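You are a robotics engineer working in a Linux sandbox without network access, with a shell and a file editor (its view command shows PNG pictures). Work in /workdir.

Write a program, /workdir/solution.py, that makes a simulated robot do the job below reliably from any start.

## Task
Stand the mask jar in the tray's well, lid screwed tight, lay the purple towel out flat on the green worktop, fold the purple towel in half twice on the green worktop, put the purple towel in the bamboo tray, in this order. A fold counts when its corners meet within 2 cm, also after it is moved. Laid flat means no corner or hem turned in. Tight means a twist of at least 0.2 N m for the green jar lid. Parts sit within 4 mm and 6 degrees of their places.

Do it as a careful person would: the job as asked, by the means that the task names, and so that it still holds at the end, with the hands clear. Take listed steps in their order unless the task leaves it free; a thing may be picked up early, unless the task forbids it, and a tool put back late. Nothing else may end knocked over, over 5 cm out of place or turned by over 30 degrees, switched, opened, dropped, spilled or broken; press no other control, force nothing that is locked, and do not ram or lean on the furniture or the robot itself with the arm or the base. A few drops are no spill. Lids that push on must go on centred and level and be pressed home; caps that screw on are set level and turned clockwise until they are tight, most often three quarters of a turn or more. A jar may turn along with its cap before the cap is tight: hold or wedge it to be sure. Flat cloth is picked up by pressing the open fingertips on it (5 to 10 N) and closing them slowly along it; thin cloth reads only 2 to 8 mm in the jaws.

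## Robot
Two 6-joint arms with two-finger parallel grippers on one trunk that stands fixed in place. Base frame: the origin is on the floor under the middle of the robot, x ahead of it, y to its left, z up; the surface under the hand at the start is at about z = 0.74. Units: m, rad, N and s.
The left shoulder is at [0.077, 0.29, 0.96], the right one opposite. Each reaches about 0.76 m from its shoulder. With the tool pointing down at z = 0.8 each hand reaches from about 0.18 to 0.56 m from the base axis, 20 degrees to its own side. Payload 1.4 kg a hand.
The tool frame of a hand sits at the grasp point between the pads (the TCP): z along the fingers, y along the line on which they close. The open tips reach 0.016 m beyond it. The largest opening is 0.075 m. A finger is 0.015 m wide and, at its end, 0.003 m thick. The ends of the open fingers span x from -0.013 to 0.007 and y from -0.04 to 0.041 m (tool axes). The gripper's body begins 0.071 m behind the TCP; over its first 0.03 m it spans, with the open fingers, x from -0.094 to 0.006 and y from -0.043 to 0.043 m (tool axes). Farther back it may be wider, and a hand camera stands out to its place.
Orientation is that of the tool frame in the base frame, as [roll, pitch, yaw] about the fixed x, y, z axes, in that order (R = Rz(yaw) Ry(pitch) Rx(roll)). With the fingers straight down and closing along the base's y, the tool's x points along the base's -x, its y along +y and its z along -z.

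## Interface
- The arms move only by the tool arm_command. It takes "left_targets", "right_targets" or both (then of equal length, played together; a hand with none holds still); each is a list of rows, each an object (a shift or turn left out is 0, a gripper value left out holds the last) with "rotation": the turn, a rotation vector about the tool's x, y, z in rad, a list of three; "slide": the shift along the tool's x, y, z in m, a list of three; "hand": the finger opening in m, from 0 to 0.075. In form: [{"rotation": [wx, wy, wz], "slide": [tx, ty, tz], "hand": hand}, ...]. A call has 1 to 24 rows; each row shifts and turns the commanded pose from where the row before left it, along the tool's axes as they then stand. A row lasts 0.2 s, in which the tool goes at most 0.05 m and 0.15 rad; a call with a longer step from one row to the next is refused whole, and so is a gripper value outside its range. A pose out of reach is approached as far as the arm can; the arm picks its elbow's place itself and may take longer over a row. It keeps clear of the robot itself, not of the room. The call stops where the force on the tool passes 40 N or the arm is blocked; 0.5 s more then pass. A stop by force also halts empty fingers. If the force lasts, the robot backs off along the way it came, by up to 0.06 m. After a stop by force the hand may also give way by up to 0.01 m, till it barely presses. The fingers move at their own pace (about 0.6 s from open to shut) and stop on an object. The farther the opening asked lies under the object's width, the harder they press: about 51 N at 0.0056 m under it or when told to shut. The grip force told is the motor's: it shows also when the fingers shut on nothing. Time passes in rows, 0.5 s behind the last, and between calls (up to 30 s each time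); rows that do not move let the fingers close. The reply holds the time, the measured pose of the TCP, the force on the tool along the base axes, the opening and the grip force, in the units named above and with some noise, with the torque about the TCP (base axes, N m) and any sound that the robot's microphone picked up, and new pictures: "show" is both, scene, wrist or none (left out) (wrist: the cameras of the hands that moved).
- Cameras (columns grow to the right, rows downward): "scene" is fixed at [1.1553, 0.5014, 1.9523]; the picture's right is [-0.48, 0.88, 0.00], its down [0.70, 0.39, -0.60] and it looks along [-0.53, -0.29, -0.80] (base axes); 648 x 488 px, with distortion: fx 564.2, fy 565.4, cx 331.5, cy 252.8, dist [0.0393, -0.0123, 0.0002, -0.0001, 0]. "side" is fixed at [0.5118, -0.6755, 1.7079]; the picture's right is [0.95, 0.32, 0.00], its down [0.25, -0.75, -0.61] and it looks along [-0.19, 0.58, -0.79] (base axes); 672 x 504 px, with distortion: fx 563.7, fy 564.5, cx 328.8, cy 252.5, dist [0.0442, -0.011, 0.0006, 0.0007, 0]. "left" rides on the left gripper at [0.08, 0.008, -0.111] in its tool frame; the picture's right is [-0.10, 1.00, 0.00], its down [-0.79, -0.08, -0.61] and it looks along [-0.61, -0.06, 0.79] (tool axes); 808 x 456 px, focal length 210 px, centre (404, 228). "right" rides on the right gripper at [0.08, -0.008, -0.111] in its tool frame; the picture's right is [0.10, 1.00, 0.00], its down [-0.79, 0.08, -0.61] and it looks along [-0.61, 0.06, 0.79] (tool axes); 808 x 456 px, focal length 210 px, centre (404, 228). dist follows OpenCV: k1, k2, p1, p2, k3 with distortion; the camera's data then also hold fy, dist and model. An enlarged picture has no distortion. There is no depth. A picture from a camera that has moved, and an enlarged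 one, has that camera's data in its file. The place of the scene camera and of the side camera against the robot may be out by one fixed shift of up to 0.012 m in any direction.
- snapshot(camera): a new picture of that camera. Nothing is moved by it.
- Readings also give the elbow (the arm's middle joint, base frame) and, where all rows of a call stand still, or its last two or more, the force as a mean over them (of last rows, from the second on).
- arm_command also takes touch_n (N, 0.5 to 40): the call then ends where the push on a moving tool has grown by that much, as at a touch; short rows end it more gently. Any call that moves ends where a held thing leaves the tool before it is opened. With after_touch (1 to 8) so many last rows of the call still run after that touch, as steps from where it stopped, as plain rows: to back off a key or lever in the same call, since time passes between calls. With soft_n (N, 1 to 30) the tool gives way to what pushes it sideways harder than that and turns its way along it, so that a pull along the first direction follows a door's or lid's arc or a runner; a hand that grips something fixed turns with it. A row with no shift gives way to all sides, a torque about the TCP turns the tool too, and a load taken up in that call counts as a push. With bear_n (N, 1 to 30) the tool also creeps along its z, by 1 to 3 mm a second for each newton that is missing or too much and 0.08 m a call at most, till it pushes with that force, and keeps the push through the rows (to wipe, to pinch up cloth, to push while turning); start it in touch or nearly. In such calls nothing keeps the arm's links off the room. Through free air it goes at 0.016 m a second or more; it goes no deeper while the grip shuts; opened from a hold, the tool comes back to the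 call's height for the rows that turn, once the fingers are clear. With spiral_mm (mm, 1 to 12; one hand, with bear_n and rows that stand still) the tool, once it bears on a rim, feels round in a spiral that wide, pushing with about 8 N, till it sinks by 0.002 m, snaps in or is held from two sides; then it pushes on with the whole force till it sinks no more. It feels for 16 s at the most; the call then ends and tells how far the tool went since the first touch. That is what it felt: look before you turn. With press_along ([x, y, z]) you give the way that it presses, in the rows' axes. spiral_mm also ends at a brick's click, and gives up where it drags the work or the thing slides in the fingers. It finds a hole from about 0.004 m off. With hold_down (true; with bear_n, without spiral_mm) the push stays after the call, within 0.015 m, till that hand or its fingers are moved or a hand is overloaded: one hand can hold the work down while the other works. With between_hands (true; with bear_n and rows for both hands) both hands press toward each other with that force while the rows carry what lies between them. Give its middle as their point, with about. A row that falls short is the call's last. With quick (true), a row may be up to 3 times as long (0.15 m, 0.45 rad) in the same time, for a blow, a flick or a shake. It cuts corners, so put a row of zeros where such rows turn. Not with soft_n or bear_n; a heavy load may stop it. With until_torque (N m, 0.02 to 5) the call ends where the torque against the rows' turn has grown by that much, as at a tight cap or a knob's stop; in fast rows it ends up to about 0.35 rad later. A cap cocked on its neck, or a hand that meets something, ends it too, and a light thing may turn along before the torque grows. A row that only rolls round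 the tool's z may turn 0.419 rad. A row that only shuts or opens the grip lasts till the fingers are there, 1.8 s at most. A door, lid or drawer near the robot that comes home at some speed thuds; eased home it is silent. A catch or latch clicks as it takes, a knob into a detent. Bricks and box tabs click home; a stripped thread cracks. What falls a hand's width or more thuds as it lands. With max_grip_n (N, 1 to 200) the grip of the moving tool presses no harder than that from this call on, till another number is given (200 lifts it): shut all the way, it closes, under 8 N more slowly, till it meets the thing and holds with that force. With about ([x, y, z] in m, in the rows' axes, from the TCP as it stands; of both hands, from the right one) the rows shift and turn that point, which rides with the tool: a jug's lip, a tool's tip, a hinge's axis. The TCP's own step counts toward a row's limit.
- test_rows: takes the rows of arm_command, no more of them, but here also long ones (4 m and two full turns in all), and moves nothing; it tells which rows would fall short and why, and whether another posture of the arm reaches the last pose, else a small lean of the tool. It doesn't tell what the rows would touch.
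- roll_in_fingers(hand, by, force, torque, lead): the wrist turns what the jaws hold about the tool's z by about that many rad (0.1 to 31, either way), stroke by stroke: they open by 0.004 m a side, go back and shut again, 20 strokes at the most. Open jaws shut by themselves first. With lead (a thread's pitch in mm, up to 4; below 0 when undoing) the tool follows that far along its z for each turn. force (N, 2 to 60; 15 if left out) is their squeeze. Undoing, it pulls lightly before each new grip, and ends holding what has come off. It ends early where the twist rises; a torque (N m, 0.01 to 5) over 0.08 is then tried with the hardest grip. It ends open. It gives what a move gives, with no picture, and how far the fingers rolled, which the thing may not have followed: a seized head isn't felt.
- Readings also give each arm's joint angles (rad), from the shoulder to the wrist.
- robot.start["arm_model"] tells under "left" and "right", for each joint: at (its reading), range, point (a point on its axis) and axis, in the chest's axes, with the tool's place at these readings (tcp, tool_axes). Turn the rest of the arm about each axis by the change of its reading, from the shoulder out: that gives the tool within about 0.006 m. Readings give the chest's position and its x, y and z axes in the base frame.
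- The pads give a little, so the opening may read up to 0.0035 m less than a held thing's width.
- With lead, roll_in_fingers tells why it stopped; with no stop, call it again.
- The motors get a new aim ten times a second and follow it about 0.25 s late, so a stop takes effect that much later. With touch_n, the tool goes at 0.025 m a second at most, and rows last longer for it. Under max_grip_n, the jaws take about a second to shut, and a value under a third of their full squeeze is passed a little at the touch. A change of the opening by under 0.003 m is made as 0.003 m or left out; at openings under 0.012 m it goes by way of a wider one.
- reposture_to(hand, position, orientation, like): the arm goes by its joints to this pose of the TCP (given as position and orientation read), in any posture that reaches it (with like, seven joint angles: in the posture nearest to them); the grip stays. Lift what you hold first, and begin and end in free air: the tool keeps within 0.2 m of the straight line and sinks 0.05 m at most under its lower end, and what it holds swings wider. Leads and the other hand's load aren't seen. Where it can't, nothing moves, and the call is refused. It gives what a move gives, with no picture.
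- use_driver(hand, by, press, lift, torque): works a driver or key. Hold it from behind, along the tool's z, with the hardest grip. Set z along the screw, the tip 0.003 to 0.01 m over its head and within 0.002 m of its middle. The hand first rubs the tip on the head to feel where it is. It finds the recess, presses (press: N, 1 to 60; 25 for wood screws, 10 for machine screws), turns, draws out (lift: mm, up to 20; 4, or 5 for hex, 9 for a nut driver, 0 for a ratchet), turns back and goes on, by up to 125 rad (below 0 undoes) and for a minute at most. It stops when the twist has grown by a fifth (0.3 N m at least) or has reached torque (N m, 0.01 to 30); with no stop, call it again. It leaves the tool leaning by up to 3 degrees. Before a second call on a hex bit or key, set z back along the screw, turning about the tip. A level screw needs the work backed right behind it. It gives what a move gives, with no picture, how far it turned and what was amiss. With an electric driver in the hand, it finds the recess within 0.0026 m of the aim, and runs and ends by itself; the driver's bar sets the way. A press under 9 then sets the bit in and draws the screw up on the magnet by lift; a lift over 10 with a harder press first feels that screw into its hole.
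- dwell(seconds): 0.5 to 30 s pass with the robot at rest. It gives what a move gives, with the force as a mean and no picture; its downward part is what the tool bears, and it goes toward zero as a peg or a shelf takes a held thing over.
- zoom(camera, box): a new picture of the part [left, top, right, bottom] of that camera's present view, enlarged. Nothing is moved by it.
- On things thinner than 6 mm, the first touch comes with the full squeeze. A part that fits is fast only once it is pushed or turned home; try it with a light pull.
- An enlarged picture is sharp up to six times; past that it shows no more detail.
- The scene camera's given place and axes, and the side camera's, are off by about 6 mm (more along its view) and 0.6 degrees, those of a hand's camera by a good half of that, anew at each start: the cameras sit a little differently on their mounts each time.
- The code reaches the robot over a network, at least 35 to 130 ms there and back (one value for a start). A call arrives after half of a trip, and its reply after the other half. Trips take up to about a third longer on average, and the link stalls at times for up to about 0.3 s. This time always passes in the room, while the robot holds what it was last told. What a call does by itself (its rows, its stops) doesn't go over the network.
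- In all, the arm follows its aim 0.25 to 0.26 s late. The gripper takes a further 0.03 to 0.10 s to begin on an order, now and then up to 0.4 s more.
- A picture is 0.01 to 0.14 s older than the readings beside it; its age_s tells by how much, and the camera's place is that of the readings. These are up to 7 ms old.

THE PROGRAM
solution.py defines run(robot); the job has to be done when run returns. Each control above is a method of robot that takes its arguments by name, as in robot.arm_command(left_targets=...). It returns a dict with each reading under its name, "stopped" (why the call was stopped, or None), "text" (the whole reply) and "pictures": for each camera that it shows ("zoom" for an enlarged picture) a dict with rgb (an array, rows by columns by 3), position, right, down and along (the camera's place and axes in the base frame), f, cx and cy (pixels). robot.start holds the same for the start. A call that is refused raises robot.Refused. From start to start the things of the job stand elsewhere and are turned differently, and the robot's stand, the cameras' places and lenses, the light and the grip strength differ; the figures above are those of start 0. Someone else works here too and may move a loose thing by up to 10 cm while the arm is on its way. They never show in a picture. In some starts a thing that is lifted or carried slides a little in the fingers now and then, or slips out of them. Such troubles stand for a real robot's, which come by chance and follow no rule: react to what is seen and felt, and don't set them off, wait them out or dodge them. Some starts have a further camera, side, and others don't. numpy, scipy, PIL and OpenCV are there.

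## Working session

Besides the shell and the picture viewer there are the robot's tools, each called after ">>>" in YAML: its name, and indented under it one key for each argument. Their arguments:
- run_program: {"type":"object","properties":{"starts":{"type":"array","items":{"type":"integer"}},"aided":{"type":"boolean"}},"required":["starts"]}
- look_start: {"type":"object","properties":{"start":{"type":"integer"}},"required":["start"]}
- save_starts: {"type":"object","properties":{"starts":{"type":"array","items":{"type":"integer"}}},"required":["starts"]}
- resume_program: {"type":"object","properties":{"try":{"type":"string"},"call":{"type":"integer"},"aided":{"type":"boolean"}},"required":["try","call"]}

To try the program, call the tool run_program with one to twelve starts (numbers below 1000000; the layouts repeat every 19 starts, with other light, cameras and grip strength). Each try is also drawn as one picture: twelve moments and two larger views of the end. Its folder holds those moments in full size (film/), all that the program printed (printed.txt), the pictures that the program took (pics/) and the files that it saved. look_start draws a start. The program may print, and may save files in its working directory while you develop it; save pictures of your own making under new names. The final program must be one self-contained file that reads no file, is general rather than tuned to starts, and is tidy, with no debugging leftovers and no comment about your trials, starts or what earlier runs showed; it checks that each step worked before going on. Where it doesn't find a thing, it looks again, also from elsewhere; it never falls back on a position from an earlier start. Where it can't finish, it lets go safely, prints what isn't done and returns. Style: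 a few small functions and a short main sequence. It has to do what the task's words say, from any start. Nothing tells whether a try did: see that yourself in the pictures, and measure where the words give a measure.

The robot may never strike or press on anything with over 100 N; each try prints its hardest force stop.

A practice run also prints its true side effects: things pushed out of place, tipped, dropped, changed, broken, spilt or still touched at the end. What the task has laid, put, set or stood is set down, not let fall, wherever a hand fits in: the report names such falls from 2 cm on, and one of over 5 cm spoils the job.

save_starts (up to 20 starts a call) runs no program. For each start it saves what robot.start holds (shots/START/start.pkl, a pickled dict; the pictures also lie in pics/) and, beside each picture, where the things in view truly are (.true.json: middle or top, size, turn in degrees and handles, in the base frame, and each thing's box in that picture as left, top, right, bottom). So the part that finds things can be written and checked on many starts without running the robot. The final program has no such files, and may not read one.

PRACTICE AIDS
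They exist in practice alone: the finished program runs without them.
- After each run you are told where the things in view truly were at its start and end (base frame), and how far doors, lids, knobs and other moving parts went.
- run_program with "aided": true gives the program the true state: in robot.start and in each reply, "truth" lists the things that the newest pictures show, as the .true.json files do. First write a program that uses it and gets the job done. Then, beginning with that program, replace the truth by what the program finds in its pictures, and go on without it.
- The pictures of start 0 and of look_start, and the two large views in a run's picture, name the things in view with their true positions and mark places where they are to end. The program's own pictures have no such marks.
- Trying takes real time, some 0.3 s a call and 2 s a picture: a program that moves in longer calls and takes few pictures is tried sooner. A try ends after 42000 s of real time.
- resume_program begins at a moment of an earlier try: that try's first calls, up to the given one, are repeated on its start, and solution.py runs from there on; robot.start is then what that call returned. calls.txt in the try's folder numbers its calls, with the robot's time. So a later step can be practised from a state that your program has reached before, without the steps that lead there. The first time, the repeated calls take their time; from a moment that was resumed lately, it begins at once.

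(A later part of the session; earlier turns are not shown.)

>>> run_program:
  starts: [300,301,302,303,304,305,306,307,308,309,310,311]

```text
start 300: the program ran to its end; ended at 1706 s after 991 calls; force stops 0; side effects: none; picture: runs/121_start300/film.png
truly, at the start (base frame, m): mask jar middle [0.674, 0.35, 0.764], turned -63.0 degrees; green jar lid middle [0.506, 0.318, 0.747], turned 99.0 degrees; purple towel middle [0.498, 0.033, 0.764], its own corners [[0.412, 0.013, 0.743], [0.532, -0.09, 0.743], [0.633, 0.034, 0.759], [0.398, 0.012, 0.777]], 27% lying open; green worktop top [0.535, 0.038, 0.74], turned -90.0 degrees; tray top [0.401, -0.298, 0.745], turned -90.0 degrees; compact lid middle [0.405, 0.62, 0.814], turned to -0.0 degrees (shut 0.0, open 115.0); blush compact middle [0.405, 0.62, 0.805], turned -90.0 degrees; tester wipe middle [0.504, 0.567, 0.804], its own corners [[0.473, 0.6, 0.803], [0.475, 0.54, 0.803], [0.535, 0.534, 0.803], [0.533, 0.594, 0.803]], 100% lying open; stray mascara middle [0.495, 0.68, 0.86], turned 0.0 degrees; bamboo tray middle [0.437, -0.298, 0.753], turned -90.0 degrees; tester brush middle [0.438, 0.737, 0.808], turned 86.0 degrees; tester brush middle [0.438, 0.777, 0.808], turned 86.0 degrees
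truly, at the end (base frame, m): mask jar middle [0.572, -0.298, 0.769], turned 136.0 degrees; green jar lid middle [0.572, -0.298, 0.791], turned 105.0 degrees; purple towel middle [0.379, -0.274, 0.757], its own corners [[0.277, -0.214, 0.75], [0.274, -0.214, 0.756], [0.274, -0.214, 0.762], [0.28, -0.211, 0.767]], 26% lying open; green worktop top [0.535, 0.038, 0.74], turned -90.0 degrees; tray top [0.402, -0.298, 0.745], turned -90.0 degrees; pink scent flask middle [0.375, -0.583, 0.774], turned -85.0 degrees; compact lid middle [0.405, 0.62, 0.814], turned to -0.0 degrees (shut 0.0, open 115.0); blush compact middle [0.405, 0.62, 0.805], turned -90.0 degrees; bamboo tray middle [0.438, -0.298, 0.753], turned -90.0 degrees; tester wipe middle [0.504, 0.567, 0.804], its own corners [[0.473, 0.6, 0.803], [0.475, 0.54, 0.803], [0.535, 0.534, 0.803], [0.533, 0.594, 0.803]], 100% lying open; purple scent flask middle [0.391, -0.653, 0.774], turned -87.0 degrees; atomiser pump middle [0.525, -0.603, 0.782], turned -90.0 degrees; stray mascara middle [0.495, 0.68, 0.86], turned 0.0 degrees; atomiser pump middle [0.525, -0.653, 0.782], turned -90.0 degrees; teal scent flask middle [0.383, -0.722, 0.774], turned -97.0 degrees; pump holder middle [0.525, -0.653, 0.769], turned -90.0 degrees
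truly, parts that move: compact lid turns from 0 (shut) to 115 (open) degrees: -0 at the start, -0 to -0 on the way, -0 at the end; shaker cup turns from 0 (shut) to 360 (open) degrees: -0 at the start, -0 to -0 on the way, -0 at the end
Trying again: the fingers missed the towel
Trying again: the towel was lost on the way
The corners don't meet closely enough: the towel is folded anew.
Trying again: a hand was stopped on its way
Trying again: a hand was stopped on its way
Trying again: a hand was stopped on its way
Trying again: the fingers missed the towel
The corners don't meet closely enough: the towel is folded anew.
The closed jar stands in the well, and the folded towel lies in the tray.

start 301: the program ran to its end; ended at 1211 s after 678 calls; force stops 0; side effects: none; picture: runs/121_start301/film.png
truly, at the start (base frame, m): mask jar middle [0.365, 0.344, 0.764], turned -161.0 degrees; green jar lid middle [0.238, 0.479, 0.747], turned -127.0 degrees; purple towel middle [0.407, 0.213, 0.765], its own corners [[0.326, 0.16, 0.743], [0.48, 0.102, 0.743], [0.52, 0.29, 0.743], [0.307, 0.196, 0.777]], 27% lying open; green worktop top [0.435, 0.088, 0.74], turned -90.0 degrees; tray top [0.301, -0.248, 0.745], turned -90.0 degrees; bamboo tray middle [0.337, -0.248, 0.753], turned -90.0 degrees; tester wipe middle [0.404, 0.617, 0.804], its own corners [[0.373, 0.65, 0.803], [0.375, 0.59, 0.803], [0.435, 0.584, 0.803], [0.433, 0.644, 0.803]], 100% lying open
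truly, at the end (base frame, m): mask jar middle [0.47, -0.247, 0.769], turned 59.0 degrees; green jar lid middle [0.47, -0.247, 0.791], turned -142.0 degrees; purple towel middle [0.281, -0.225, 0.757], its own corners [[0.173, -0.172, 0.748], [0.173, -0.171, 0.754], [0.173, -0.163, 0.762], [0.188, -0.154, 0.77]], 26% lying open; green worktop top [0.435, 0.088, 0.74], turned -90.0 degrees; tray top [0.301, -0.247, 0.745], turned -90.0 degrees; pink scent flask middle [0.275, -0.533, 0.774], turned -85.0 degrees; atomiser pump middle [0.425, -0.553, 0.782], turned -90.0 degrees; purple scent flask middle [0.291, -0.603, 0.774], turned -87.0 degrees; bamboo tray middle [0.337, -0.247, 0.753], turned -90.0 degrees; tester wipe middle [0.404, 0.617, 0.804], its own corners [[0.373, 0.65, 0.803], [0.375, 0.59, 0.803], [0.435, 0.584, 0.803], [0.433, 0.644, 0.803]], 100% lying open; atomiser pump middle [0.425, -0.603, 0.782], turned -90.0 degrees; compact lid middle [0.305, 0.67, 0.814], turned to -0.0 degrees (shut 0.0, open 115.0); blush compact middle [0.305, 0.67, 0.805], turned -90.0 degrees; pump holder middle [0.425, -0.603, 0.769], turned -90.0 degrees; teal scent flask middle [0.283, -0.672, 0.774], turned -97.0 degrees; atomiser pump middle [0.425, -0.653, 0.782], turned -90.0 degrees
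truly, parts that move: compact lid turns from 0 (shut) to 115 (open) degrees: -0 at the start, -0 to -0 on the way, -0 at the end; shaker cup turns from 0 (shut) to 360 (open) degrees: -0 at the start, -0 to -0 on the way, -0 at the end
Trying again: the fingers missed the towel
The fold is not true: the towel is spread out again.
The corners don't meet closely enough: the towel is folded anew.
Trying again: a hand was stopped on its way
Trying again: a hand was stopped on its way
The closed jar stands in the well, and the folded towel lies in the tray.

start 302: the program ran to its end; ended at 577 s after 348 calls; force stops 0; side effects: none; picture: runs/121_start302/film.png
truly, at the start (base frame, m): mask jar middle [0.545, 0.267, 0.764], turned -86.0 degrees; green jar lid middle [0.253, 0.324, 0.747], turned 68.0 degrees; purple towel middle [0.439, 0.132, 0.765], its own corners [[0.364, 0.059, 0.743], [0.528, 0.044, 0.743], [0.533, 0.218, 0.766], [0.354, 0.078, 0.773]], 26% lying open; green worktop top [0.435, 0.038, 0.74], turned -90.0 degrees; tray top [0.301, -0.298, 0.745], turned -90.0 degrees; compact lid middle [0.305, 0.62, 0.814], turned to -0.0 degrees (shut 0.0, open 115.0); blush compact middle [0.305, 0.62, 0.805], turned -90.0 degrees; tester wipe middle [0.404, 0.567, 0.804], its own corners [[0.373, 0.6, 0.803], [0.375, 0.54, 0.803], [0.435, 0.534, 0.803], [0.433, 0.594, 0.803]], 100% lying open; stray mascara middle [0.395, 0.68, 0.86], turned 0.0 degrees; tester brush middle [0.338, 0.737, 0.808], turned 86.0 degrees; bamboo tray middle [0.337, -0.298, 0.753], turned -90.0 degrees; tester brush middle [0.338, 0.777, 0.808], turned 86.0 degrees; glass cloth middle [0.538, 0.638, 0.803], its own corners [[0.459, 0.71, 0.804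], [0.467, 0.562, 0.803], [0.614, 0.567, 0.803], [0.606, 0.715, 0.803]], 100% lying open
truly, at the end (base frame, m): mask jar middle [0.471, -0.297, 0.769], turned 115.0 degrees; green jar lid middle [0.471, -0.297, 0.79], turned 67.0 degrees; purple towel middle [0.276, -0.273, 0.757], its own corners [[0.173, -0.213, 0.761], [0.181, -0.209, 0.768], [0.18, -0.21, 0.748], [0.173, -0.213, 0.752]], 25% lying open; green worktop top [0.435, 0.038, 0.74], turned -90.0 degrees; tray top [0.301, -0.298, 0.745], turned -90.0 degrees; tester wipe middle [0.404, 0.567, 0.804], its own corners [[0.373, 0.6, 0.803], [0.375, 0.54, 0.803], [0.435, 0.534, 0.803], [0.433, 0.594, 0.803]], 100% lying open; bamboo tray middle [0.337, -0.298, 0.753], turned -90.0 degrees; pink scent flask middle [0.275, -0.583, 0.774], turned -85.0 degrees; compact lid middle [0.305, 0.62, 0.814], turned to -0.0 degrees (shut 0.0, open 115.0); blush compact middle [0.305, 0.62, 0.805], turned -90.0 degrees; atomiser pump middle [0.425, -0.603, 0.782], turned -90.0 degrees; stray mascara middle [0.395, 0.68, 0.86], turned 0.0 degrees; purple scent flask middle [0.291, -0.653, 0.774], turned -87.0 degrees; atomiser pump middle [0.425, -0.653, 0.782], turned -90.0 degrees; pump holder middle [0.425, -0.653, 0.769], turned -90.0 degrees; atomiser pump middle [0.425, -0.703, 0.782], turned -90.0 degrees
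truly, parts that move: compact lid turns from 0 (shut) to 115 (open) degrees: -0 at the start, -0 to -0 on the way, -0 at the end
The closed jar stands in the well, and the folded towel lies in the tray.

start 303: the program ran to its end; ended at 1078 s after 756 calls; force stops 0; side effects: none; picture: runs/121_start303/film.png
truly, at the start (base frame, m): mask jar middle [0.497, 0.258, 0.764], turned 128.0 degrees; green jar lid middle [0.583, 0.413, 0.747], turned -122.0 degrees; purple towel middle [0.464, 0.122, 0.765], its own corners [[0.378, 0.099, 0.743], [0.499, -0.004, 0.743], [0.568, 0.149, 0.743], [0.366, 0.103, 0.778]], 26% lying open; green worktop top [0.435, 0.038, 0.74], turned -90.0 degrees; tray top [0.301, -0.298, 0.745], turned -90.0 degrees; compact lid middle [0.305, 0.62, 0.814], turned to -0.0 degrees (shut 0.0, open 115.0); blush compact middle [0.305, 0.62, 0.805], turned -90.0 degrees; tester wipe middle [0.404, 0.567, 0.804], its own corners [[0.373, 0.6, 0.803], [0.375, 0.54, 0.803], [0.435, 0.534, 0.803], [0.433, 0.594, 0.803]], 100% lying open; stray mascara middle [0.395, 0.68, 0.86], turned 0.0 degrees; bamboo tray middle [0.337, -0.298, 0.753], turned -90.0 degrees; tester brush middle [0.338, 0.737, 0.808], turned 86.0 degrees; tester brush middle [0.338, 0.777, 0.808], turned 86.0 degrees; glass cloth middle [0.538, 0.638, 0.803], its own corners [[0.459, 0.71, 0.804], [0.467, 0.562, 0.803], [0.614, 0.567, 0.803], [0.606, 0.715, 0.803]], 100% lying open
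truly, at the end (base frame, m): mask jar middle [0.471, -0.298, 0.769], turned -22.0 degrees; green jar lid middle [0.471, -0.298, 0.791], turned -129.0 degrees; purple towel middle [0.278, -0.273, 0.757], its own corners [[0.189, -0.204, 0.772], [0.183, -0.21, 0.772], [0.174, -0.21, 0.757], [0.175, -0.212, 0.748]], 26% lying open; green worktop top [0.435, 0.038, 0.74], turned -90.0 degrees; tray top [0.301, -0.298, 0.745], turned -90.0 degrees; tester wipe middle [0.404, 0.567, 0.804], its own corners [[0.373, 0.6, 0.803], [0.375, 0.54, 0.803], [0.435, 0.534, 0.803], [0.433, 0.594, 0.803]], 100% lying open; bamboo tray middle [0.337, -0.298, 0.753], turned -90.0 degrees; compact lid middle [0.305, 0.62, 0.814], turned to -0.0 degrees (shut 0.0, open 115.0); pink scent flask middle [0.275, -0.583, 0.774], turned -85.0 degrees; blush compact middle [0.305, 0.62, 0.805], turned -90.0 degrees; atomiser pump middle [0.425, -0.603, 0.782], turned -90.0 degrees; stray mascara middle [0.395, 0.68, 0.86], turned 0.0 degrees; purple scent flask middle [0.291, -0.653, 0.774], turned -87.0 degrees; atomiser pump middle [0.425, -0.653, 0.782], turned -90.0 degrees; pump holder middle [0.425, -0.653, 0.769], turned -90.0 degrees; atomiser pump middle [0.425, -0.703, 0.782], turned -90.0 degrees
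truly, parts that move: compact lid turns from 0 (shut) to 115 (open) degrees: -0 at the start, -0 to -0 on the way, -0 at the end; shaker cup turns from 0 (shut) to 360 (open) degrees: -0 at the start, -0 to -0 on the way, -0 at the end
The corners don't meet closely enough: the towel is folded anew.
Trying again: a hand was stopped on its way
Trying again: a hand was stopped on its way
Trying again: a hand was stopped on its way
Trying again: the towel was lost on the way
The closed jar stands in the well, and the folded towel lies in the tray.

start 304: the program ran to its end; ended at 1611 s after 848 calls; force stops 0; side effects: none; picture: runs/121_start304/film.png
truly, at the start (base frame, m): mask jar middle [0.412, 0.37, 0.764], turned 0.0 degrees; green jar lid middle [0.506, 0.371, 0.747], turned 146.0 degrees; purple towel middle [0.357, 0.093, 0.764], its own corners [[0.27, 0.072, 0.743], [0.391, -0.031, 0.743], [0.471, 0.134, 0.743], [0.257, 0.111, 0.765]], 26% lying open; green worktop top [0.435, -0.012, 0.74], turned -90.0 degrees; tray top [0.301, -0.348, 0.745], turned -90.0 degrees; bamboo tray middle [0.337, -0.348, 0.753], turned -90.0 degrees; tester wipe middle [0.404, 0.517, 0.804], its own corners [[0.373, 0.55, 0.803], [0.375, 0.49, 0.803], [0.435, 0.484, 0.803], [0.433, 0.544, 0.803]], 100% lying open
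truly, at the end (base frame, m): mask jar middle [0.47, -0.347, 0.769], turned -126.0 degrees; green jar lid middle [0.47, -0.347, 0.791], turned -171.0 degrees; purple towel middle [0.281, -0.325, 0.758], its own corners [[0.175, -0.265, 0.757], [0.179, -0.26, 0.753], [0.183, -0.265, 0.769], [0.173, -0.27, 0.761]], 26% lying open; green worktop top [0.435, -0.012, 0.74], turned -90.0 degrees; tray top [0.301, -0.347, 0.745], turned -90.0 degrees; compact lid middle [0.305, 0.57, 0.814], turned to -0.0 degrees (shut 0.0, open 115.0); blush compact middle [0.305, 0.57, 0.805], turned -90.0 degrees; tester wipe middle [0.404, 0.517, 0.804], its own corners [[0.373, 0.55, 0.803], [0.375, 0.49, 0.803], [0.435, 0.484, 0.803], [0.433, 0.544, 0.803]], 100% lying open; bamboo tray middle [0.337, -0.347, 0.753], turned -90.0 degrees; stray mascara middle [0.395, 0.63, 0.86], turned 0.0 degrees; pink scent flask middle [0.275, -0.633, 0.774], turned -85.0 degrees; atomiser pump middle [0.425, -0.653, 0.782], turned -90.0 degrees; tester brush middle [0.338, 0.687, 0.808], turned 86.0 degrees; purple scent flask middle [0.291, -0.703, 0.774], turned -87.0 degrees; glass cloth middle [0.538, 0.588, 0.803], its own corners [[0.459, 0.66, 0.804], [0.467, 0.512, 0.803], [0.614, 0.517, 0.803], [0.606, 0.665, 0.803]], 100% lying open; tester brush middle [0.338, 0.727, 0.808], turned 86.0 degrees
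truly, parts that move: compact lid turns from 0 (shut) to 115 (open) degrees: -0 at the start, -0 to -0 on the way, -0 at the end; shaker cup turns from 0 (shut) to 360 (open) degrees: -0 at the start, -0 to -0 on the way, -0 at the end
The corners don't meet closely enough: the towel is folded anew.
Trying again: a hand was stopped on its way
Trying again: the towel was lost on the way
Trying again: a hand was stopped on its way
Trying again: the fingers missed the towel
Trying again: the fingers missed the towel
Trying again: the fingers missed the towel
Trying again: the fingers missed the towel
The closed jar stands in the well, and the folded towel lies in the tray.

start 305: the program ran to its end; ended at 705 s after 514 calls; force stops 0; side effects: none; picture: runs/121_start305/film.png
truly, at the start (base frame, m): mask jar middle [0.62, 0.358, 0.764], turned 161.0 degrees; green jar lid middle [0.433, 0.34, 0.747], turned 95.0 degrees; purple towel middle [0.547, 0.082, 0.763], its own corners [[0.455, 0.028, 0.743], [0.62, -0.02, 0.743], [0.675, 0.13, 0.743], [0.455, 0.035, 0.776]], 27% lying open; green worktop top [0.585, 0.038, 0.74], turned -90.0 degrees; tray top [0.451, -0.298, 0.745], turned -90.0 degrees; compact lid middle [0.455, 0.62, 0.814], turned to -0.0 degrees (shut 0.0, open 115.0); blush compact middle [0.455, 0.62, 0.805], turned -90.0 degrees; tester wipe middle [0.554, 0.567, 0.804], its own corners [[0.523, 0.6, 0.803], [0.525, 0.54, 0.803], [0.585, 0.534, 0.803], [0.583, 0.594, 0.803]], 100% lying open; stray mascara middle [0.545, 0.68, 0.86], turned 0.0 degrees; bamboo tray middle [0.487, -0.298, 0.753], turned -90.0 degrees; tester brush middle [0.488, 0.737, 0.808], turned 86.0 degrees; tester brush middle [0.488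, 0.777, 0.808], turned 86.0 degrees
truly, at the end (base frame, m): mask jar middle [0.644, -0.309, 0.769], turned -6.0 degrees; green jar lid middle [0.644, -0.309, 0.791], turned 125.0 degrees; purple towel middle [0.547, 0.082, 0.763], its own corners [[0.455, 0.028, 0.743], [0.62, -0.02, 0.743], [0.675, 0.13, 0.743], [0.455, 0.035, 0.776]], 27% lying open; green worktop top [0.585, 0.038, 0.74], turned -90.0 degrees; tray top [0.475, -0.305, 0.745], turned -91.0 degrees; pink scent flask middle [0.425, -0.583, 0.774], turned -85.0 degrees; compact lid middle [0.455, 0.62, 0.814], turned to -0.0 degrees (shut 0.0, open 115.0); blush compact middle [0.455, 0.62, 0.805], turned -90.0 degrees; bamboo tray middle [0.512, -0.306, 0.753], turned -91.0 degrees; purple scent flask middle [0.441, -0.653, 0.774], turned -87.0 degrees; tester wipe middle [0.554, 0.567, 0.804], its own corners [[0.523, 0.6, 0.803], [0.525, 0.54, 0.803], [0.585, 0.534, 0.803], [0.583, 0.594, 0.803]], 100% lying open; stray mascara middle [0.545, 0.68, 0.86], turned 0.0 degrees; atomiser pump middle [0.575, -0.603, 0.782], turned -90.0 degrees; teal scent flask middle [0.433, -0.722, 0.774], turned -97.0 degrees; atomiser pump middle [0.575, -0.653, 0.782], turned -90.0 degrees; tester brush middle [0.488, 0.737, 0.808], turned 86.0 degrees
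truly, parts that move: compact lid turns from 0 (shut) to 115 (open) degrees: -0 at the start, -0 to -0 on the way, -0 at the end
Not done: screwing the lid tight and standing the jar in the well; laying the towel flat, folding it twice and putting it in the tray; making sure that the jar still stands in the well

start 306: the program ran to its end; ended at 1506 s after 810 calls; force stops 0; side effects: none; picture: runs/121_start306/film.png
truly, at the start (base frame, m): mask jar middle [0.554, 0.383, 0.764], turned -53.0 degrees; green jar lid middle [0.461, 0.219, 0.747], turned -75.0 degrees; purple towel middle [0.354, 0.099, 0.764], its own corners [[0.278, 0.022, 0.743], [0.45, 0.011, 0.743], [0.445, 0.189, 0.754], [0.276, 0.038, 0.772]], 27% lying open; green worktop top [0.435, -0.012, 0.74], turned -90.0 degrees; tray top [0.301, -0.348, 0.745], turned -90.0 degrees; compact lid middle [0.305, 0.57, 0.814], turned to -0.0 degrees (shut 0.0, open 115.0); blush compact middle [0.305, 0.57, 0.805], turned -90.0 degrees; tester wipe middle [0.404, 0.517, 0.804], its own corners [[0.373, 0.55, 0.803], [0.375, 0.49, 0.803], [0.435, 0.484, 0.803], [0.433, 0.544, 0.803]], 100% lying open; stray mascara middle [0.395, 0.63, 0.86], turned 0.0 degrees; tester brush middle [0.338, 0.687, 0.808], turned 86.0 degrees; tester brush middle [0.338, 0.727, 0.808], turned 86.0 degrees; bamboo tray middle [0.337, -0.348, 0.753], turned -90.0 degrees; glass cloth middle [0.538, 0.588, 0.803], its own corners [[0.459, 0.66, 0.804], [0.467, 0.512, 0.803], [0.614, 0.517, 0.803], [0.606, 0.665, 0.803]], 100% lying open
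truly, at the end (base frame, m): mask jar middle [0.471, -0.347, 0.769], turned -176.0 degrees; green jar lid middle [0.471, -0.347, 0.791], turned -107.0 degrees; purple towel middle [0.279, -0.325, 0.757], its own corners [[0.173, -0.261, 0.76], [0.185, -0.26, 0.766], [0.182, -0.261, 0.748], [0.179, -0.26, 0.753]], 26% lying open; green worktop top [0.435, -0.012, 0.74], turned -90.0 degrees; tray top [0.301, -0.347, 0.745], turned -90.0 degrees; compact lid middle [0.305, 0.57, 0.814], turned to -0.0 degrees (shut 0.0, open 115.0); blush compact middle [0.305, 0.57, 0.805], turned -90.0 degrees; tester wipe middle [0.404, 0.517, 0.804], its own corners [[0.373, 0.55, 0.803], [0.375, 0.49, 0.803], [0.435, 0.484, 0.803], [0.433, 0.544, 0.803]], 100% lying open; bamboo tray middle [0.337, -0.347, 0.753], turned -90.0 degrees; stray mascara middle [0.395, 0.63, 0.86], turned 0.0 degrees; pink scent flask middle [0.275, -0.633, 0.774], turned -85.0 degrees; tester brush middle [0.338, 0.687, 0.808], turned 86.0 degrees; atomiser pump middle [0.425, -0.653, 0.782], turned -90.0 degrees; glass cloth middle [0.538, 0.588, 0.803], its own corners [[0.459, 0.66, 0.804], [0.467, 0.512, 0.803], [0.614, 0.517, 0.803], [0.606, 0.665, 0.803]], 100% lying open; purple scent flask middle [0.291, -0.703, 0.774], turned -87.0 degrees; tester brush middle [0.338, 0.727, 0.808], turned 86.0 degrees
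truly, parts that move: compact lid turns from 0 (shut) to 115 (open) degrees: -0 at the start, -0 to -0 on the way, -0 at the end; shaker cup turns from 0 (shut) to 360 (open) degrees: -0 at the start, -0 to -0 on the way, -0 at the end
The corners don't meet closely enough: the towel is folded anew.
The corners don't meet closely enough: the towel is folded anew.
Trying again: a hand was stopped over the towel
Trying again: a hand was stopped over the towel
The closed jar stands in the well, and the folded towel lies in the tray.

start 307: the program ran to its end; ended at 747 s after 547 calls; force stops 0; side effects: none; picture: runs/121_start307/film.png
truly, at the start (base frame, m): mask jar middle [0.559, 0.282, 0.764], turned 117.0 degrees; green jar lid middle [0.297, 0.427, 0.747], turned 39.0 degrees; purple towel middle [0.525, 0.118, 0.764], its own corners [[0.438, 0.046, 0.743], [0.606, 0.015, 0.743], [0.593, 0.191, 0.762], [0.436, 0.079, 0.773]], 26% lying open; green worktop top [0.535, 0.038, 0.74], turned -90.0 degrees; tray top [0.401, -0.298, 0.745], turned -90.0 degrees; compact lid middle [0.405, 0.62, 0.814], turned to -0.0 degrees (shut 0.0, open 115.0); blush compact middle [0.405, 0.62, 0.805], turned -90.0 degrees; tester wipe middle [0.504, 0.567, 0.804], its own corners [[0.473, 0.6, 0.803], [0.475, 0.54, 0.803], [0.535, 0.534, 0.803], [0.533, 0.594, 0.803]], 100% lying open; stray mascara middle [0.495, 0.68, 0.86], turned 0.0 degrees; tester brush middle [0.438, 0.737, 0.808], turned 86.0 degrees; bamboo tray middle [0.437, -0.298, 0.753], turned -90.0 degrees; tester brush middle [0.438, 0.777, 0.808], turned 86.0 degrees
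truly, at the end (base frame, m): mask jar middle [0.583, -0.286, 0.769], turned -49.0 degrees; green jar lid middle [0.583, -0.286, 0.791], turned -5.0 degrees; purple towel middle [0.525, 0.118, 0.764], its own corners [[0.438, 0.046, 0.743], [0.606, 0.015, 0.743], [0.593, 0.191, 0.762], [0.436, 0.079, 0.773]], 26% lying open; green worktop top [0.535, 0.038, 0.74], turned -90.0 degrees; tray top [0.413, -0.291, 0.745], turned -88.0 degrees; pink scent flask middle [0.375, -0.583, 0.774], turned -85.0 degrees; compact lid middle [0.405, 0.62, 0.814], turned to -0.0 degrees (shut 0.0, open 115.0); blush compact middle [0.405, 0.62, 0.805], turned -90.0 degrees; bamboo tray middle [0.449, -0.29, 0.753], turned -88.0 degrees; tester wipe middle [0.504, 0.567, 0.804], its own corners [[0.473, 0.6, 0.803], [0.475, 0.54, 0.803], [0.535, 0.534, 0.803], [0.533, 0.594, 0.803]], 100% lying open; purple scent flask middle [0.391, -0.653, 0.774], turned -87.0 degrees; atomiser pump middle [0.525, -0.603, 0.782], turned -90.0 degrees; stray mascara middle [0.495, 0.68, 0.86], turned 0.0 degrees; teal scent flask middle [0.383, -0.722, 0.774], turned -97.0 degrees; atomiser pump middle [0.525, -0.653, 0.782], turned -90.0 degrees; pump holder middle [0.525, -0.653, 0.769], turned -90.0 degrees
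truly, parts that move: compact lid turns from 0 (shut) to 115 (open) degrees: -0 at the start, -0 to -0 on the way, -0 at the end
Not done: screwing the lid tight and standing the jar in the well; laying the towel flat, folding it twice and putting it in the tray; making sure that the jar still stands in the well

start 308: the program ran to its end; ended at 562 s after 345 calls; force stops 0; side effects: none; picture: runs/121_start308/film.png
truly, at the start (base frame, m): mask jar middle [0.332, 0.252, 0.764], turned -62.0 degrees; green jar lid middle [0.66, 0.279, 0.747], turned 65.0 degrees; purple towel middle [0.562, 0.068, 0.763], its own corners [[0.467, 0.021, 0.743], [0.619, -0.05, 0.743], [0.712, 0.092, 0.749], [0.469, 0.046, 0.769]], 28% lying open; green worktop top [0.535, -0.012, 0.74], turned -90.0 degrees; tray top [0.401, -0.348, 0.745], turned -90.0 degrees; compact lid middle [0.405, 0.57, 0.814], turned to -0.0 degrees (shut 0.0, open 115.0); blush compact middle [0.405, 0.57, 0.805], turned -90.0 degrees; tester wipe middle [0.504, 0.517, 0.804], its own corners [[0.473, 0.55, 0.803], [0.475, 0.49, 0.803], [0.535, 0.484, 0.803], [0.533, 0.544, 0.803]], 100% lying open; stray mascara middle [0.495, 0.63, 0.86], turned 0.0 degrees; tester brush middle [0.438, 0.687, 0.808], turned 86.0 degrees; bamboo tray middle [0.437, -0.348, 0.753], turned -90.0 degrees; tester brush middle [0.438, 0.727, 0.808], turned 86.0 degrees; glass cloth middle [0.638, 0.588, 0.803], its own corners [[0.559, 0.66, 0.804], [0.567, 0.512, 0.803], [0.714, 0.517, 0.803], [0.706, 0.665, 0.803]], 100% lying open
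truly, at the end (base frame, m): mask jar middle [0.571, -0.348, 0.769], turned 155.0 degrees; green jar lid middle [0.571, -0.348, 0.791], turned 70.0 degrees; purple towel middle [0.379, -0.323, 0.757], its own corners [[0.274, -0.26, 0.765], [0.291, -0.248, 0.772], [0.279, -0.262, 0.748], [0.275, -0.26, 0.754]], 27% lying open; green worktop top [0.535, -0.012, 0.74], turned -90.0 degrees; tray top [0.401, -0.348, 0.745], turned -90.0 degrees; compact lid middle [0.405, 0.57, 0.814], turned to -0.0 degrees (shut 0.0, open 115.0); blush compact middle [0.405, 0.57, 0.805], turned -90.0 degrees; bamboo tray middle [0.437, -0.348, 0.753], turned -90.0 degrees; tester wipe middle [0.504, 0.517, 0.804], its own corners [[0.473, 0.55, 0.803], [0.475, 0.49, 0.803], [0.535, 0.484, 0.803], [0.533, 0.544, 0.803]], 100% lying open; pink scent flask middle [0.375, -0.633, 0.774], turned -85.0 degrees; stray mascara middle [0.495, 0.63, 0.86], turned 0.0 degrees; tester brush middle [0.438, 0.687, 0.808], turned 86.0 degrees; purple scent flask middle [0.391, -0.703, 0.774], turned -87.0 degrees; atomiser pump middle [0.525, -0.653, 0.782], turned -90.0 degrees; tester brush middle [0.438, 0.727, 0.808], turned 86.0 degrees; atomiser pump middle [0.525, -0.703, 0.782], turned -90.0 degrees
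truly, parts that move: compact lid turns from 0 (shut) to 115 (open) degrees: -0 at the start, -0 to -0 on the way, -0 at the end
The closed jar stands in the well, and the folded towel lies in the tray.

start 309: the program ran to its end; ended at 521 s after 320 calls; force stops 0; side effects: none; picture: runs/121_start309/film.png
truly, at the start (base frame, m): mask jar middle [0.366, 0.229, 0.764], turned 138.0 degrees; green jar lid middle [0.389, 0.393, 0.747], turned 128.0 degrees; purple towel middle [0.415, 0.008, 0.766], its own corners [[0.326, -0.039, 0.743], [0.478, -0.104, 0.743], [0.521, 0.068, 0.743], [0.326, -0.022, 0.785]], 24% lying open; green worktop top [0.435, -0.012, 0.74], turned -90.0 degrees; tray top [0.301, -0.348, 0.745], turned -90.0 degrees; bamboo tray middle [0.337, -0.348, 0.753], turned -90.0 degrees; tester wipe middle [0.404, 0.517, 0.804], its own corners [[0.373, 0.55, 0.803], [0.375, 0.49, 0.803], [0.435, 0.484, 0.803], [0.433, 0.544, 0.803]], 100% lying open
truly, at the end (base frame, m): mask jar middle [0.47, -0.348, 0.769], turned 18.0 degrees; green jar lid middle [0.47, -0.348, 0.791], turned 130.0 degrees; purple towel middle [0.28, -0.325, 0.758], its own corners [[0.173, -0.264, 0.761], [0.181, -0.259, 0.77], [0.187, -0.26, 0.748], [0.178, -0.266, 0.755]], 25% lying open; green worktop top [0.435, -0.012, 0.74], turned -90.0 degrees; tray top [0.301, -0.347, 0.745], turned -90.0 degrees; compact lid middle [0.305, 0.57, 0.814], turned to -0.0 degrees (shut 0.0, open 115.0); blush compact middle [0.305, 0.57, 0.805], turned -90.0 degrees; tester wipe middle [0.404, 0.517, 0.804], its own corners [[0.373, 0.55, 0.803], [0.375, 0.49, 0.803], [0.435, 0.484, 0.803], [0.433, 0.544, 0.803]], 100% lying open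; bamboo tray middle [0.337, -0.347, 0.753], turned -90.0 degrees; stray mascara middle [0.395, 0.63, 0.86], turned 0.0 degrees; pink scent flask middle [0.275, -0.633, 0.774], turned -85.0 degrees; tester brush middle [0.338, 0.687, 0.808], turned 86.0 degrees; atomiser pump middle [0.425, -0.653, 0.782], turned -90.0 degrees; purple scent flask middle [0.291, -0.703, 0.774], turned -87.0 degrees; glass cloth middle [0.538, 0.588, 0.803], its own corners [[0.459, 0.66, 0.804], [0.467, 0.512, 0.803], [0.614, 0.517, 0.803], [0.606, 0.665, 0.803]], 100% lying open; tester brush middle [0.338, 0.727, 0.808], turned 86.0 degrees
truly, parts that move: compact lid turns from 0 (shut) to 115 (open) degrees: -0 at the start, -0 to -0 on the way, -0 at the end
The closed jar stands in the well, and the folded towel lies in the tray.

start 310: the program ran to its end; ended at 582 s after 343 calls; force stops 0; side effects: none; picture: runs/121_start310/film.png
truly, at the start (base frame, m): mask jar middle [0.444, 0.321, 0.764], turned 47.0 degrees; green jar lid middle [0.365, 0.188, 0.747], turned 69.0 degrees; purple towel middle [0.416, 0.055, 0.765], its own corners [[0.322, 0.017, 0.743], [0.462, -0.07, 0.743], [0.534, 0.103, 0.743], [0.313, 0.085, 0.762]], 26% lying open; green worktop top [0.435, -0.012, 0.74], turned -90.0 degrees; tray top [0.301, -0.348, 0.745], turned -90.0 degrees; compact lid middle [0.305, 0.57, 0.814], turned to -0.0 degrees (shut 0.0, open 115.0); blush compact middle [0.305, 0.57, 0.805], turned -90.0 degrees; tester wipe middle [0.404, 0.517, 0.804], its own corners [[0.373, 0.55, 0.803], [0.375, 0.49, 0.803], [0.435, 0.484, 0.803], [0.433, 0.544, 0.803]], 100% lying open; stray mascara middle [0.395, 0.63, 0.86], turned 0.0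 degrees; tester brush middle [0.338, 0.687, 0.808], turned 86.0 degrees; bamboo tray middle [0.337, -0.348, 0.753], turned -90.0 degrees; tester brush middle [0.338, 0.727, 0.808], turned 86.0 degrees; glass cloth middle [0.538, 0.588, 0.803], its own corners [[0.459, 0.66, 0.804], [0.467, 0.512, 0.803], [0.614, 0.517, 0.803], [0.606, 0.665, 0.803]], 100% lying open
truly, at the end (base frame, m): mask jar middle [0.469, -0.348, 0.769], turned -100.0 degrees; green jar lid middle [0.469, -0.348, 0.791], turned 104.0 degrees; purple towel middle [0.275, -0.328, 0.758], its own corners [[0.174, -0.27, 0.762], [0.179, -0.26, 0.769], [0.18, -0.26, 0.748], [0.181, -0.264, 0.755]], 25% lying open; green worktop top [0.435, -0.012, 0.74], turned -90.0 degrees; tray top [0.3, -0.347, 0.745], turned -90.0 degrees; compact lid middle [0.305, 0.57, 0.814], turned to -0.0 degrees (shut 0.0, open 115.0); tester wipe middle [0.404, 0.517, 0.804], its own corners [[0.373, 0.55, 0.803], [0.375, 0.49, 0.803], [0.435, 0.484, 0.803], [0.433, 0.544, 0.803]], 100% lying open; blush compact middle [0.305, 0.57, 0.805], turned -90.0 degrees; bamboo tray middle [0.337, -0.347, 0.753], turned -90.0 degrees; stray mascara middle [0.395, 0.63, 0.86], turned 0.0 degrees; pink scent flask middle [0.275, -0.633, 0.774], turned -85.0 degrees; tester brush middle [0.338, 0.687, 0.808], turned 86.0 degrees; atomiser pump middle [0.425, -0.653, 0.782], turned -90.0 degrees; glass cloth middle [0.538, 0.588, 0.803], its own corners [[0.459, 0.66, 0.804], [0.467, 0.512, 0.803], [0.614, 0.517, 0.803], [0.606, 0.665, 0.803]], 100% lying open; purple scent flask middle [0.291, -0.703, 0.774], turned -87.0 degrees; tester brush middle [0.338, 0.727, 0.808], turned 86.0 degrees
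truly, parts that move: compact lid turns from 0 (shut) to 115 (open) degrees: -0 at the start, -0 to -0 on the way, -0 at the end; shaker cup turns from 0 (shut) to 360 (open) degrees: -0 at the start, -0 to -0 on the way, -0 at the end
The closed jar stands in the well, and the folded towel lies in the tray.

start 311: the program ran to its end; ended at 1516 s after 793 calls; force stops 0; side effects: none; picture: runs/121_start311/film.png
truly, at the start (base frame, m): mask jar middle [0.315, 0.23, 0.764], turned 95.0 degrees; green jar lid middle [0.519, 0.296, 0.747], turned -33.0 degrees; purple towel middle [0.552, 0.049, 0.764], its own corners [[0.462, 0.003, 0.743], [0.617, -0.064, 0.743], [0.69, 0.079, 0.754], [0.458, 0.025, 0.762]], 26% lying open; green worktop top [0.535, -0.012, 0.74], turned -90.0 degrees; tray top [0.401, -0.348, 0.745], turned -90.0 degrees; compact lid middle [0.405, 0.57, 0.814], turned to -0.0 degrees (shut 0.0, open 115.0); blush compact middle [0.405, 0.57, 0.805], turned -90.0 degrees; tester wipe middle [0.504, 0.517, 0.804], its own corners [[0.473, 0.55, 0.803], [0.475, 0.49, 0.803], [0.535, 0.484, 0.803], [0.533, 0.544, 0.803]], 100% lying open; stray mascara middle [0.495, 0.63, 0.86], turned 0.0 degrees; tester brush middle [0.438, 0.687, 0.808], turned 86.0 degrees; tester brush middle [0.438, 0.727, 0.808], turned 86.0 degrees; bamboo tray middle [0.437, -0.348, 0.753], turned -90.0 degrees; glass cloth middle [0.638, 0.588, 0.803], its own corners [[0.559, 0.66, 0.804], [0.567, 0.512, 0.803], [0.714, 0.517, 0.803], [0.706, 0.665, 0.803]], 100% lying open
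truly, at the end (base frame, m): mask jar middle [0.568, -0.35, 0.769], turned -48.0 degrees; green jar lid middle [0.568, -0.35, 0.791], turned -66.0 degrees; purple towel middle [0.382, -0.329, 0.757], its own corners [[0.278, -0.268, 0.748], [0.275, -0.27, 0.758], [0.27, -0.277, 0.758], [0.287, -0.265, 0.763]], 25% lying open; green worktop top [0.535, -0.012, 0.74], turned -90.0 degrees; tray top [0.399, -0.351, 0.745], turned -89.0 degrees; compact lid middle [0.405, 0.57, 0.814], turned to -0.0 degrees (shut 0.0, open 115.0); blush compact middle [0.405, 0.57, 0.805], turned -90.0 degrees; bamboo tray middle [0.435, -0.351, 0.753], turned -89.0 degrees; tester wipe middle [0.504, 0.517, 0.804], its own corners [[0.473, 0.55, 0.803], [0.475, 0.49, 0.803], [0.535, 0.484, 0.803], [0.533, 0.544, 0.803]], 100% lying open; pink scent flask middle [0.375, -0.633, 0.774], turned -85.0 degrees; stray mascara middle [0.495, 0.63, 0.86], turned 0.0 degrees; tester brush middle [0.438, 0.687, 0.808], turned 86.0 degrees; purple scent flask middle [0.391, -0.703, 0.774], turned -87.0 degrees; atomiser pump middle [0.525, -0.653, 0.782], turned -90.0 degrees; tester brush middle [0.438, 0.727, 0.808], turned 86.0 degrees; atomiser pump middle [0.525, -0.703, 0.782], turned -90.0 degrees
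truly, parts that move: compact lid turns from 0 (shut) to 115 (open) degrees: -0 at the start, -0 to -0 on the way, -0 at the end
Trying again: a hand was stopped on its way
Trying again: the towel was not found
Trying again: the towel was not found
Trying again: a hand was stopped on its way
The closed jar stands in the well, and the folded towel lies in the tray.
```

```bash
cd /workdir/runs/121_start307; ls | head; ls pics | wc -l; sed -n 150,330p calls.txt | cut -c1-170
```

```text
calls.txt
film
film.png
pics
printed.txt
solution.py
452
150 213.5 s arm_command
151 214.9 s arm_command
152 215.9 s arm_command
153 216.9 s arm_command
154 218.1 s arm_command
155 221.1 s arm_command
156 223.3 s arm_command
157 225.8 s arm_command
158 229.4 s arm_command
159 229.5 s snapshot
160 229.6 s zoom
161 229.7 s snapshot
162 229.8 s zoom
163 235.3 s test_rows
164 235.4 s test_rows
165 235.5 s test_rows
166 235.6 s test_rows
167 239.2 s arm_command
168 239.3 s snapshot
169 239.4 s zoom
170 240.7 s arm_command
171 242.1 s arm_command
172 243.2 s arm_command
173 244.7 s arm_command
174 245.9 s arm_command
175 246.9 s arm_command
176 252.2 s arm_command
177 253.2 s arm_command
178 254.2 s arm_command
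179 255.2 s arm_command
180 256.2 s arm_command
181 257.2 s arm_command
182 258.2 s arm_command
183 259.1 s arm_command
184 260.1 s arm_command
185 261.1 s arm_command
186 262.1 s arm_command
187 263.1 s arm_command
188 264.1 s arm_command
189 265.1 s arm_command
190 266.3 s arm_command
191 269.4 s arm_command
192 271.7 s arm_command
193 274.1 s arm_command
194 277.4 s arm_command
195 277.5 s snapshot
196 277.6 s zoom
197 277.7 s snapshot
198 277.8 s zoom
199 283.5 s test_rows
200 285.3 s arm_command
201 285.4 s snapshot
202 285.5 s zoom
203 286.8 s arm_command
204 287.9 s arm_command
205 289.1 s arm_command
206 290.6 s arm_command
207 291.8 s arm_command
208 296.3 s arm_command
209 296.4 s snapshot
210 296.4 s zoom
211 297.9 s arm_command
212 299.1 s arm_command
213 300.2 s arm_command
214 301.4 s arm_command
215 302.8 s arm_command
216 303.8 s arm_command
217 304.9 s arm_command
218 306.1 s arm_command
219 309.1 s arm_command
220 311.3 s arm_command
221 313.8 s arm_command
222 317.4 s arm_command
223 317.5 s snapshot
224 317.6 s zoom
225 317.7 s snapshot
226 317.8 s zoom
227 322.8 s test_rows
228 322.9 s test_rows
229 322.9 s test_rows
230 323.0 s test_rows
231 326.3 s arm_command
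232 326.4 s snapshot
233 326.4 s zoom
234 327.9 s arm_command
235 329.3 s arm_command
236 330.5 s arm_command
237 332.0 s arm_command
238 333.2 s arm_command
239 334.1 s arm_command
240 339.0 s arm_command
241 340.0 s arm_command
242 341.0 s arm_command
243 342.0 s arm_command
244 343.0 s arm_command
245 343.9 s arm_command
246 345.0 s arm_command
247 346.0 s arm_command
248 347.0 s arm_command
249 348.0 s arm_command
250 348.9 s arm_command
251 349.9 s arm_command
252 350.9 s arm_command
253 351.9 s arm_command
254 353.1 s arm_command
255 356.1 s arm_command
256 358.4 s arm_command
257 360.8 s arm_command
258 364.2 s arm_command
259 364.3 s snapshot
260 364.4 s zoom
261 364.5 s snapshot
262 364.6 s zoom
263 370.7 s test_rows
264 370.7 s test_rows
265 372.5 s arm_command
266 372.6 s snapshot
267 372.7 s zoom
268 374.0 s arm_command
269 375.1 s arm_command
270 376.3 s arm_command
271 377.8 s arm_command
272 379.0 s arm_command
273 383.3 s arm_command
274 383.4 s snapshot
275 383.5 s zoom
276 384.7 s arm_command
277 385.9 s arm_command
278 387.1 s arm_command
279 388.3 s arm_command
280 389.7 s arm_command
281 390.8 s arm_command
282 391.8 s arm_command
283 392.9 s arm_command
284 396.1 s arm_command
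285 398.3 s arm_command
286 400.7 s arm_command
287 404.4 s arm_command
288 404.4 s snapshot
289 404.5 s zoom
290 404.6 s snapshot
291 404.7 s zoom
292 410.0 s test_rows
293 410.1 s test_rows
294 410.2 s test_rows
295 410.3 s test_rows
296 413.5 s arm_command
297 413.6 s snapshot
298 413.6 s zoom
299 414.9 s arm_command
300 416.3 s arm_command
301 417.5 s arm_command
302 419.0 s arm_command
303 420.2 s arm_command
304 421.4 s arm_command
305 426.2 s arm_command
306 427.2 s arm_command
307 428.2 s arm_command
308 429.2 s arm_command
309 430.2 s arm_command
310 431.2 s arm_command
311 432.2 s arm_command
312 433.2 s arm_command
313 434.2 s arm_command
314 435.1 s arm_command
315 436.1 s arm_command
316 437.1 s arm_command
317 438.1 s arm_command
318 439.1 s arm_command
319 440.3 s arm_command
320 443.3 s arm_command
321 445.6 s arm_command
322 448.0 s arm_command
323 451.4 s arm_command
324 451.4 s snapshot
325 451.5 s zoom
326 451.6 s snapshot
327 451.7 s zoom
328 457.4 s test_rows
329 457.5 s test_rows
330 459.3 s arm_command
```

View /workdir/runs/121_start307/film.png

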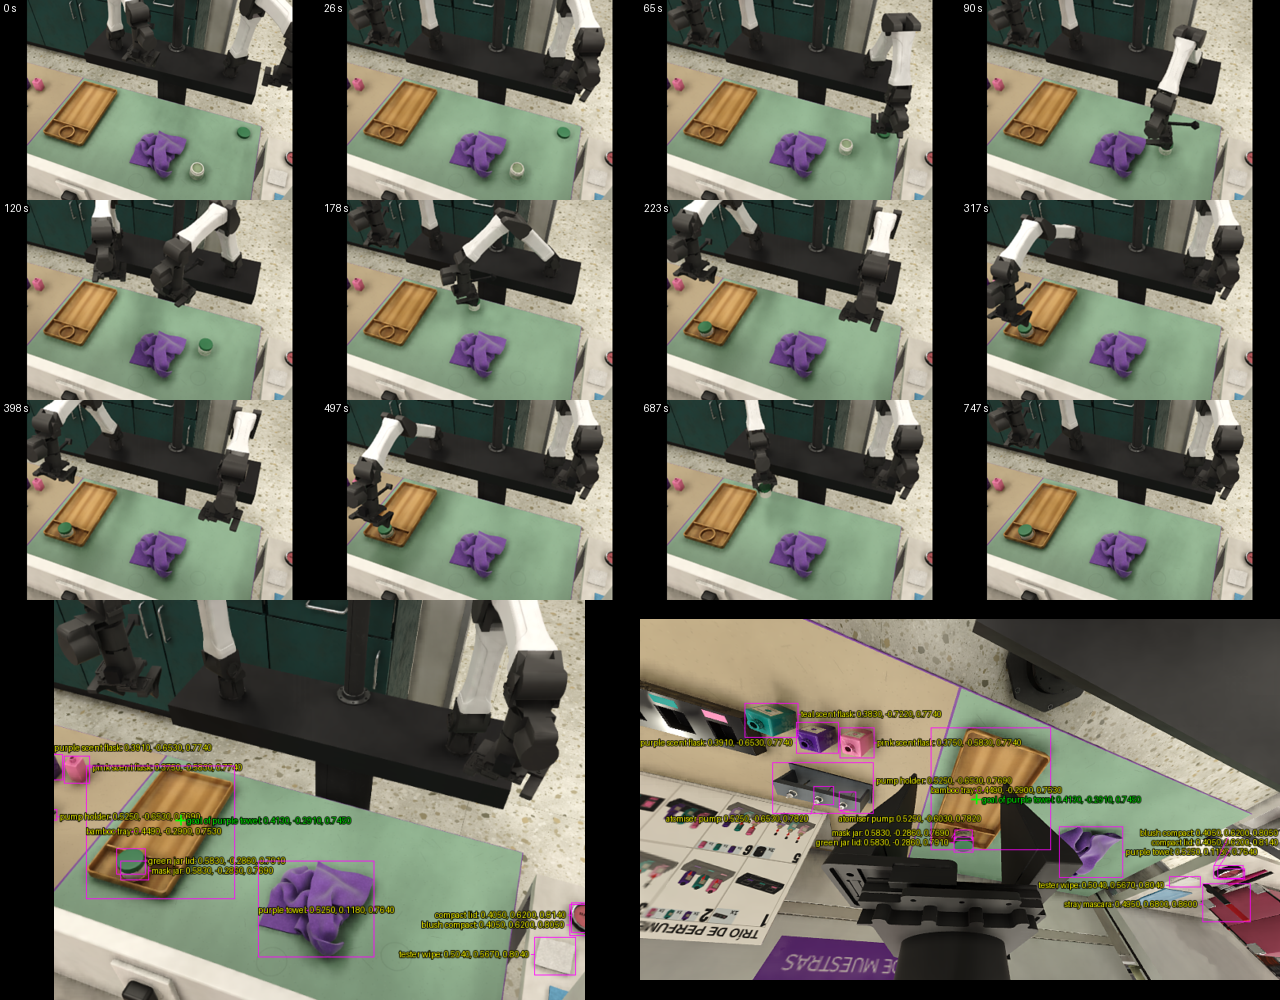

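```bash
cd /workdir/runs/121_start307; ls pics | sed -n 120,200p | tr '\n' ' '; cat /workdir/dev/mo.py; cd ../121_start305; grep -n -B1 -A3 "snapshot" calls.txt | awk '{print $1,$2,$4}' | tr '\n' ';' | cut -c1-2500
```

```text
147_zoom.png 156_left.json 156_left.png 156_right.json 156_right.png 157_left.json 157_left.png 157_right.json 157_right.png 159_left.json 159_left.png 159_right.json 159_right.png 162_right.json 162_right.png 163_zoom.json 163_zoom.png 171_right.json 171_right.png 172_zoom.json 172_zoom.png 182_left.json 182_left.png 182_right.json 182_right.png 183_left.json 183_left.png 183_right.json 183_right.png 185_left.json 185_left.png 185_right.json 185_right.png 187_right.json 187_right.png 188_zoom.json 188_zoom.png 189_right.json 189_right.png 190_zoom.json 190_zoom.png 197_right.json 197_right.png 198_zoom.json 198_zoom.png 222_left.json 222_left.png 222_right.json 222_right.png 223_left.json 223_left.png 223_right.json 223_right.png 224_left.json 224_left.png 224_right.json 224_right.png 226_right.json 226_right.png 227_zoom.json 227_zoom.png 228_right.json 228_right.png 229_zoom.json 229_zoom.png 233_right.json 233_right.png 234_zoom.json 234_zoom.png 241_right.json 241_right.png 242_zoom.json 242_zoom.png 252_left.json 252_left.png 252_right.json 252_right.png 253_left.json 253_left.png 253_right.json 253_right.png import sys
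from util import *
run=sys.argv[1];cols=int(sys.argv[2]);w=int(sys.argv[3])
import glob
def path(n):
    r,n=n.split('/') if '/' in n else (run,n)
    return glob.glob(f'/workdir/runs/{r}*/{n}.png')[0]
ims=[cv2.imread(path(n))[...,::-1] for n in sys.argv[4:]]
montage(ims,cols,'/workdir/pics/m.png',size=(w,w*ims[0].shape[0]//ims[0].shape[1]))
15-15 39.0 arm_command;16:16 39.0 snapshot;17-17 39.1 zoom;18-18 40.4 arm_command;19-19 41.8 arm_command;--  ;23-23 49.4 arm_command;24:24 49.5 snapshot;25-25 49.5 zoom;26-26 51.0 arm_command;27-27 52.1 arm_command;--  ;34-34 66.4 arm_command;35:35 66.4 snapshot;36-36 66.5 zoom;37-37 67.7 arm_command;38-38 68.9 arm_command;--  ;42-42 77.6 arm_command;43:43 77.6 snapshot;44-44 77.7 zoom;45-45 79.3 arm_command;46-46 80.5 arm_command;--  ;57-57 101.4 arm_command;58:58 101.5 snapshot;59-59 101.6 zoom;60-60 103.0 arm_command;61-61 104.2 arm_command;--  ;73-73 128.7 arm_command;74:74 128.8 snapshot;75-75 128.8 zoom;76-76 130.3 arm_command;77-77 131.4 arm_command;--  ;81-81 139.5 arm_command;82:82 139.6 snapshot;83-83 139.7 zoom;84-84 142.6 arm_command;85-85 146.0 arm_command;86-86 147.4 arm_command;87:87 147.5 snapshot;88-88 147.5 zoom;89-89 148.9 arm_command;90-90 150.1 arm_command;--  ;116-116 165.5 arm_command;117:117 165.5 snapshot;118-118 165.6 zoom;119-119 166.6 arm_command;120-120 167.4 reposture_to;--  ;122-122 173.8 arm_command;123:123 173.8 snapshot;124-124 173.9 zoom;125-125 175.2 arm_command;126-126 176.4 arm_command;--  ;135-135 193.4 arm_command;136:136 193.5 snapshot;137-137 193.6 zoom;138-138 194.8 arm_command;139-139 196.0 arm_command;--  ;143-143 204.9 arm_command;144:144 204.9 snapshot;145-145 205.0 zoom;146-146 206.2 arm_command;147-147 207.3 arm_command;--  ;157-157 225.9 arm_command;158:158 225.9 snapshot;159-159 226.0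 zoom;160:160 226.1 snapshot;161-161 226.2 zoom;162-162 233.5 arm_command;163:163 233.6 snapshot;164-164 233.6 zoom;165-165 234.9 arm_command;166-166 236.2 arm_command;--  ;170-170 242.1 arm_command;171:171 242.2 snapshot;172-172 242.2 zoom;173-173 243.6 arm_command;174-174 244.8 arm_command;--  ;188-188 268.2 arm_command;189:189 268.2 snapshot;190-190 268.3 zoom;191:191 268.4 snapshot;192-192 268.5 zoom;193-193 275.4 arm_command;194:194 275.5 snapshot;195-195 275.6 zoom;196-196 276.8 arm_command;197-197 278.1 arm_command;--  ;201-201 283.8 arm_command;202:202 283.8 snapshot;203-203 283.9 zoom;204-204 285.1 arm_command;205-205 286.3 arm_command;--  ;223-223 314.9 arm_command;224:224 315.0 snapshot;225-225 315.0 zoom;226:226 315.1 snapshot;227-227 315.2 zoom;228-228 322.1 arm_command;229:229 322.1 snapshot;230-230 322.2 zoom;231-231 323.4 arm_command;232-232 324.6 arm_command;--  ;236-236 330.2 arm_command;237:237 330.3 snapshot;238-238 330.4 zoom;239-239 331.6 arm_command;240-240 332.7 arm_command;--  ;254-254 356.5 arm_comman
```

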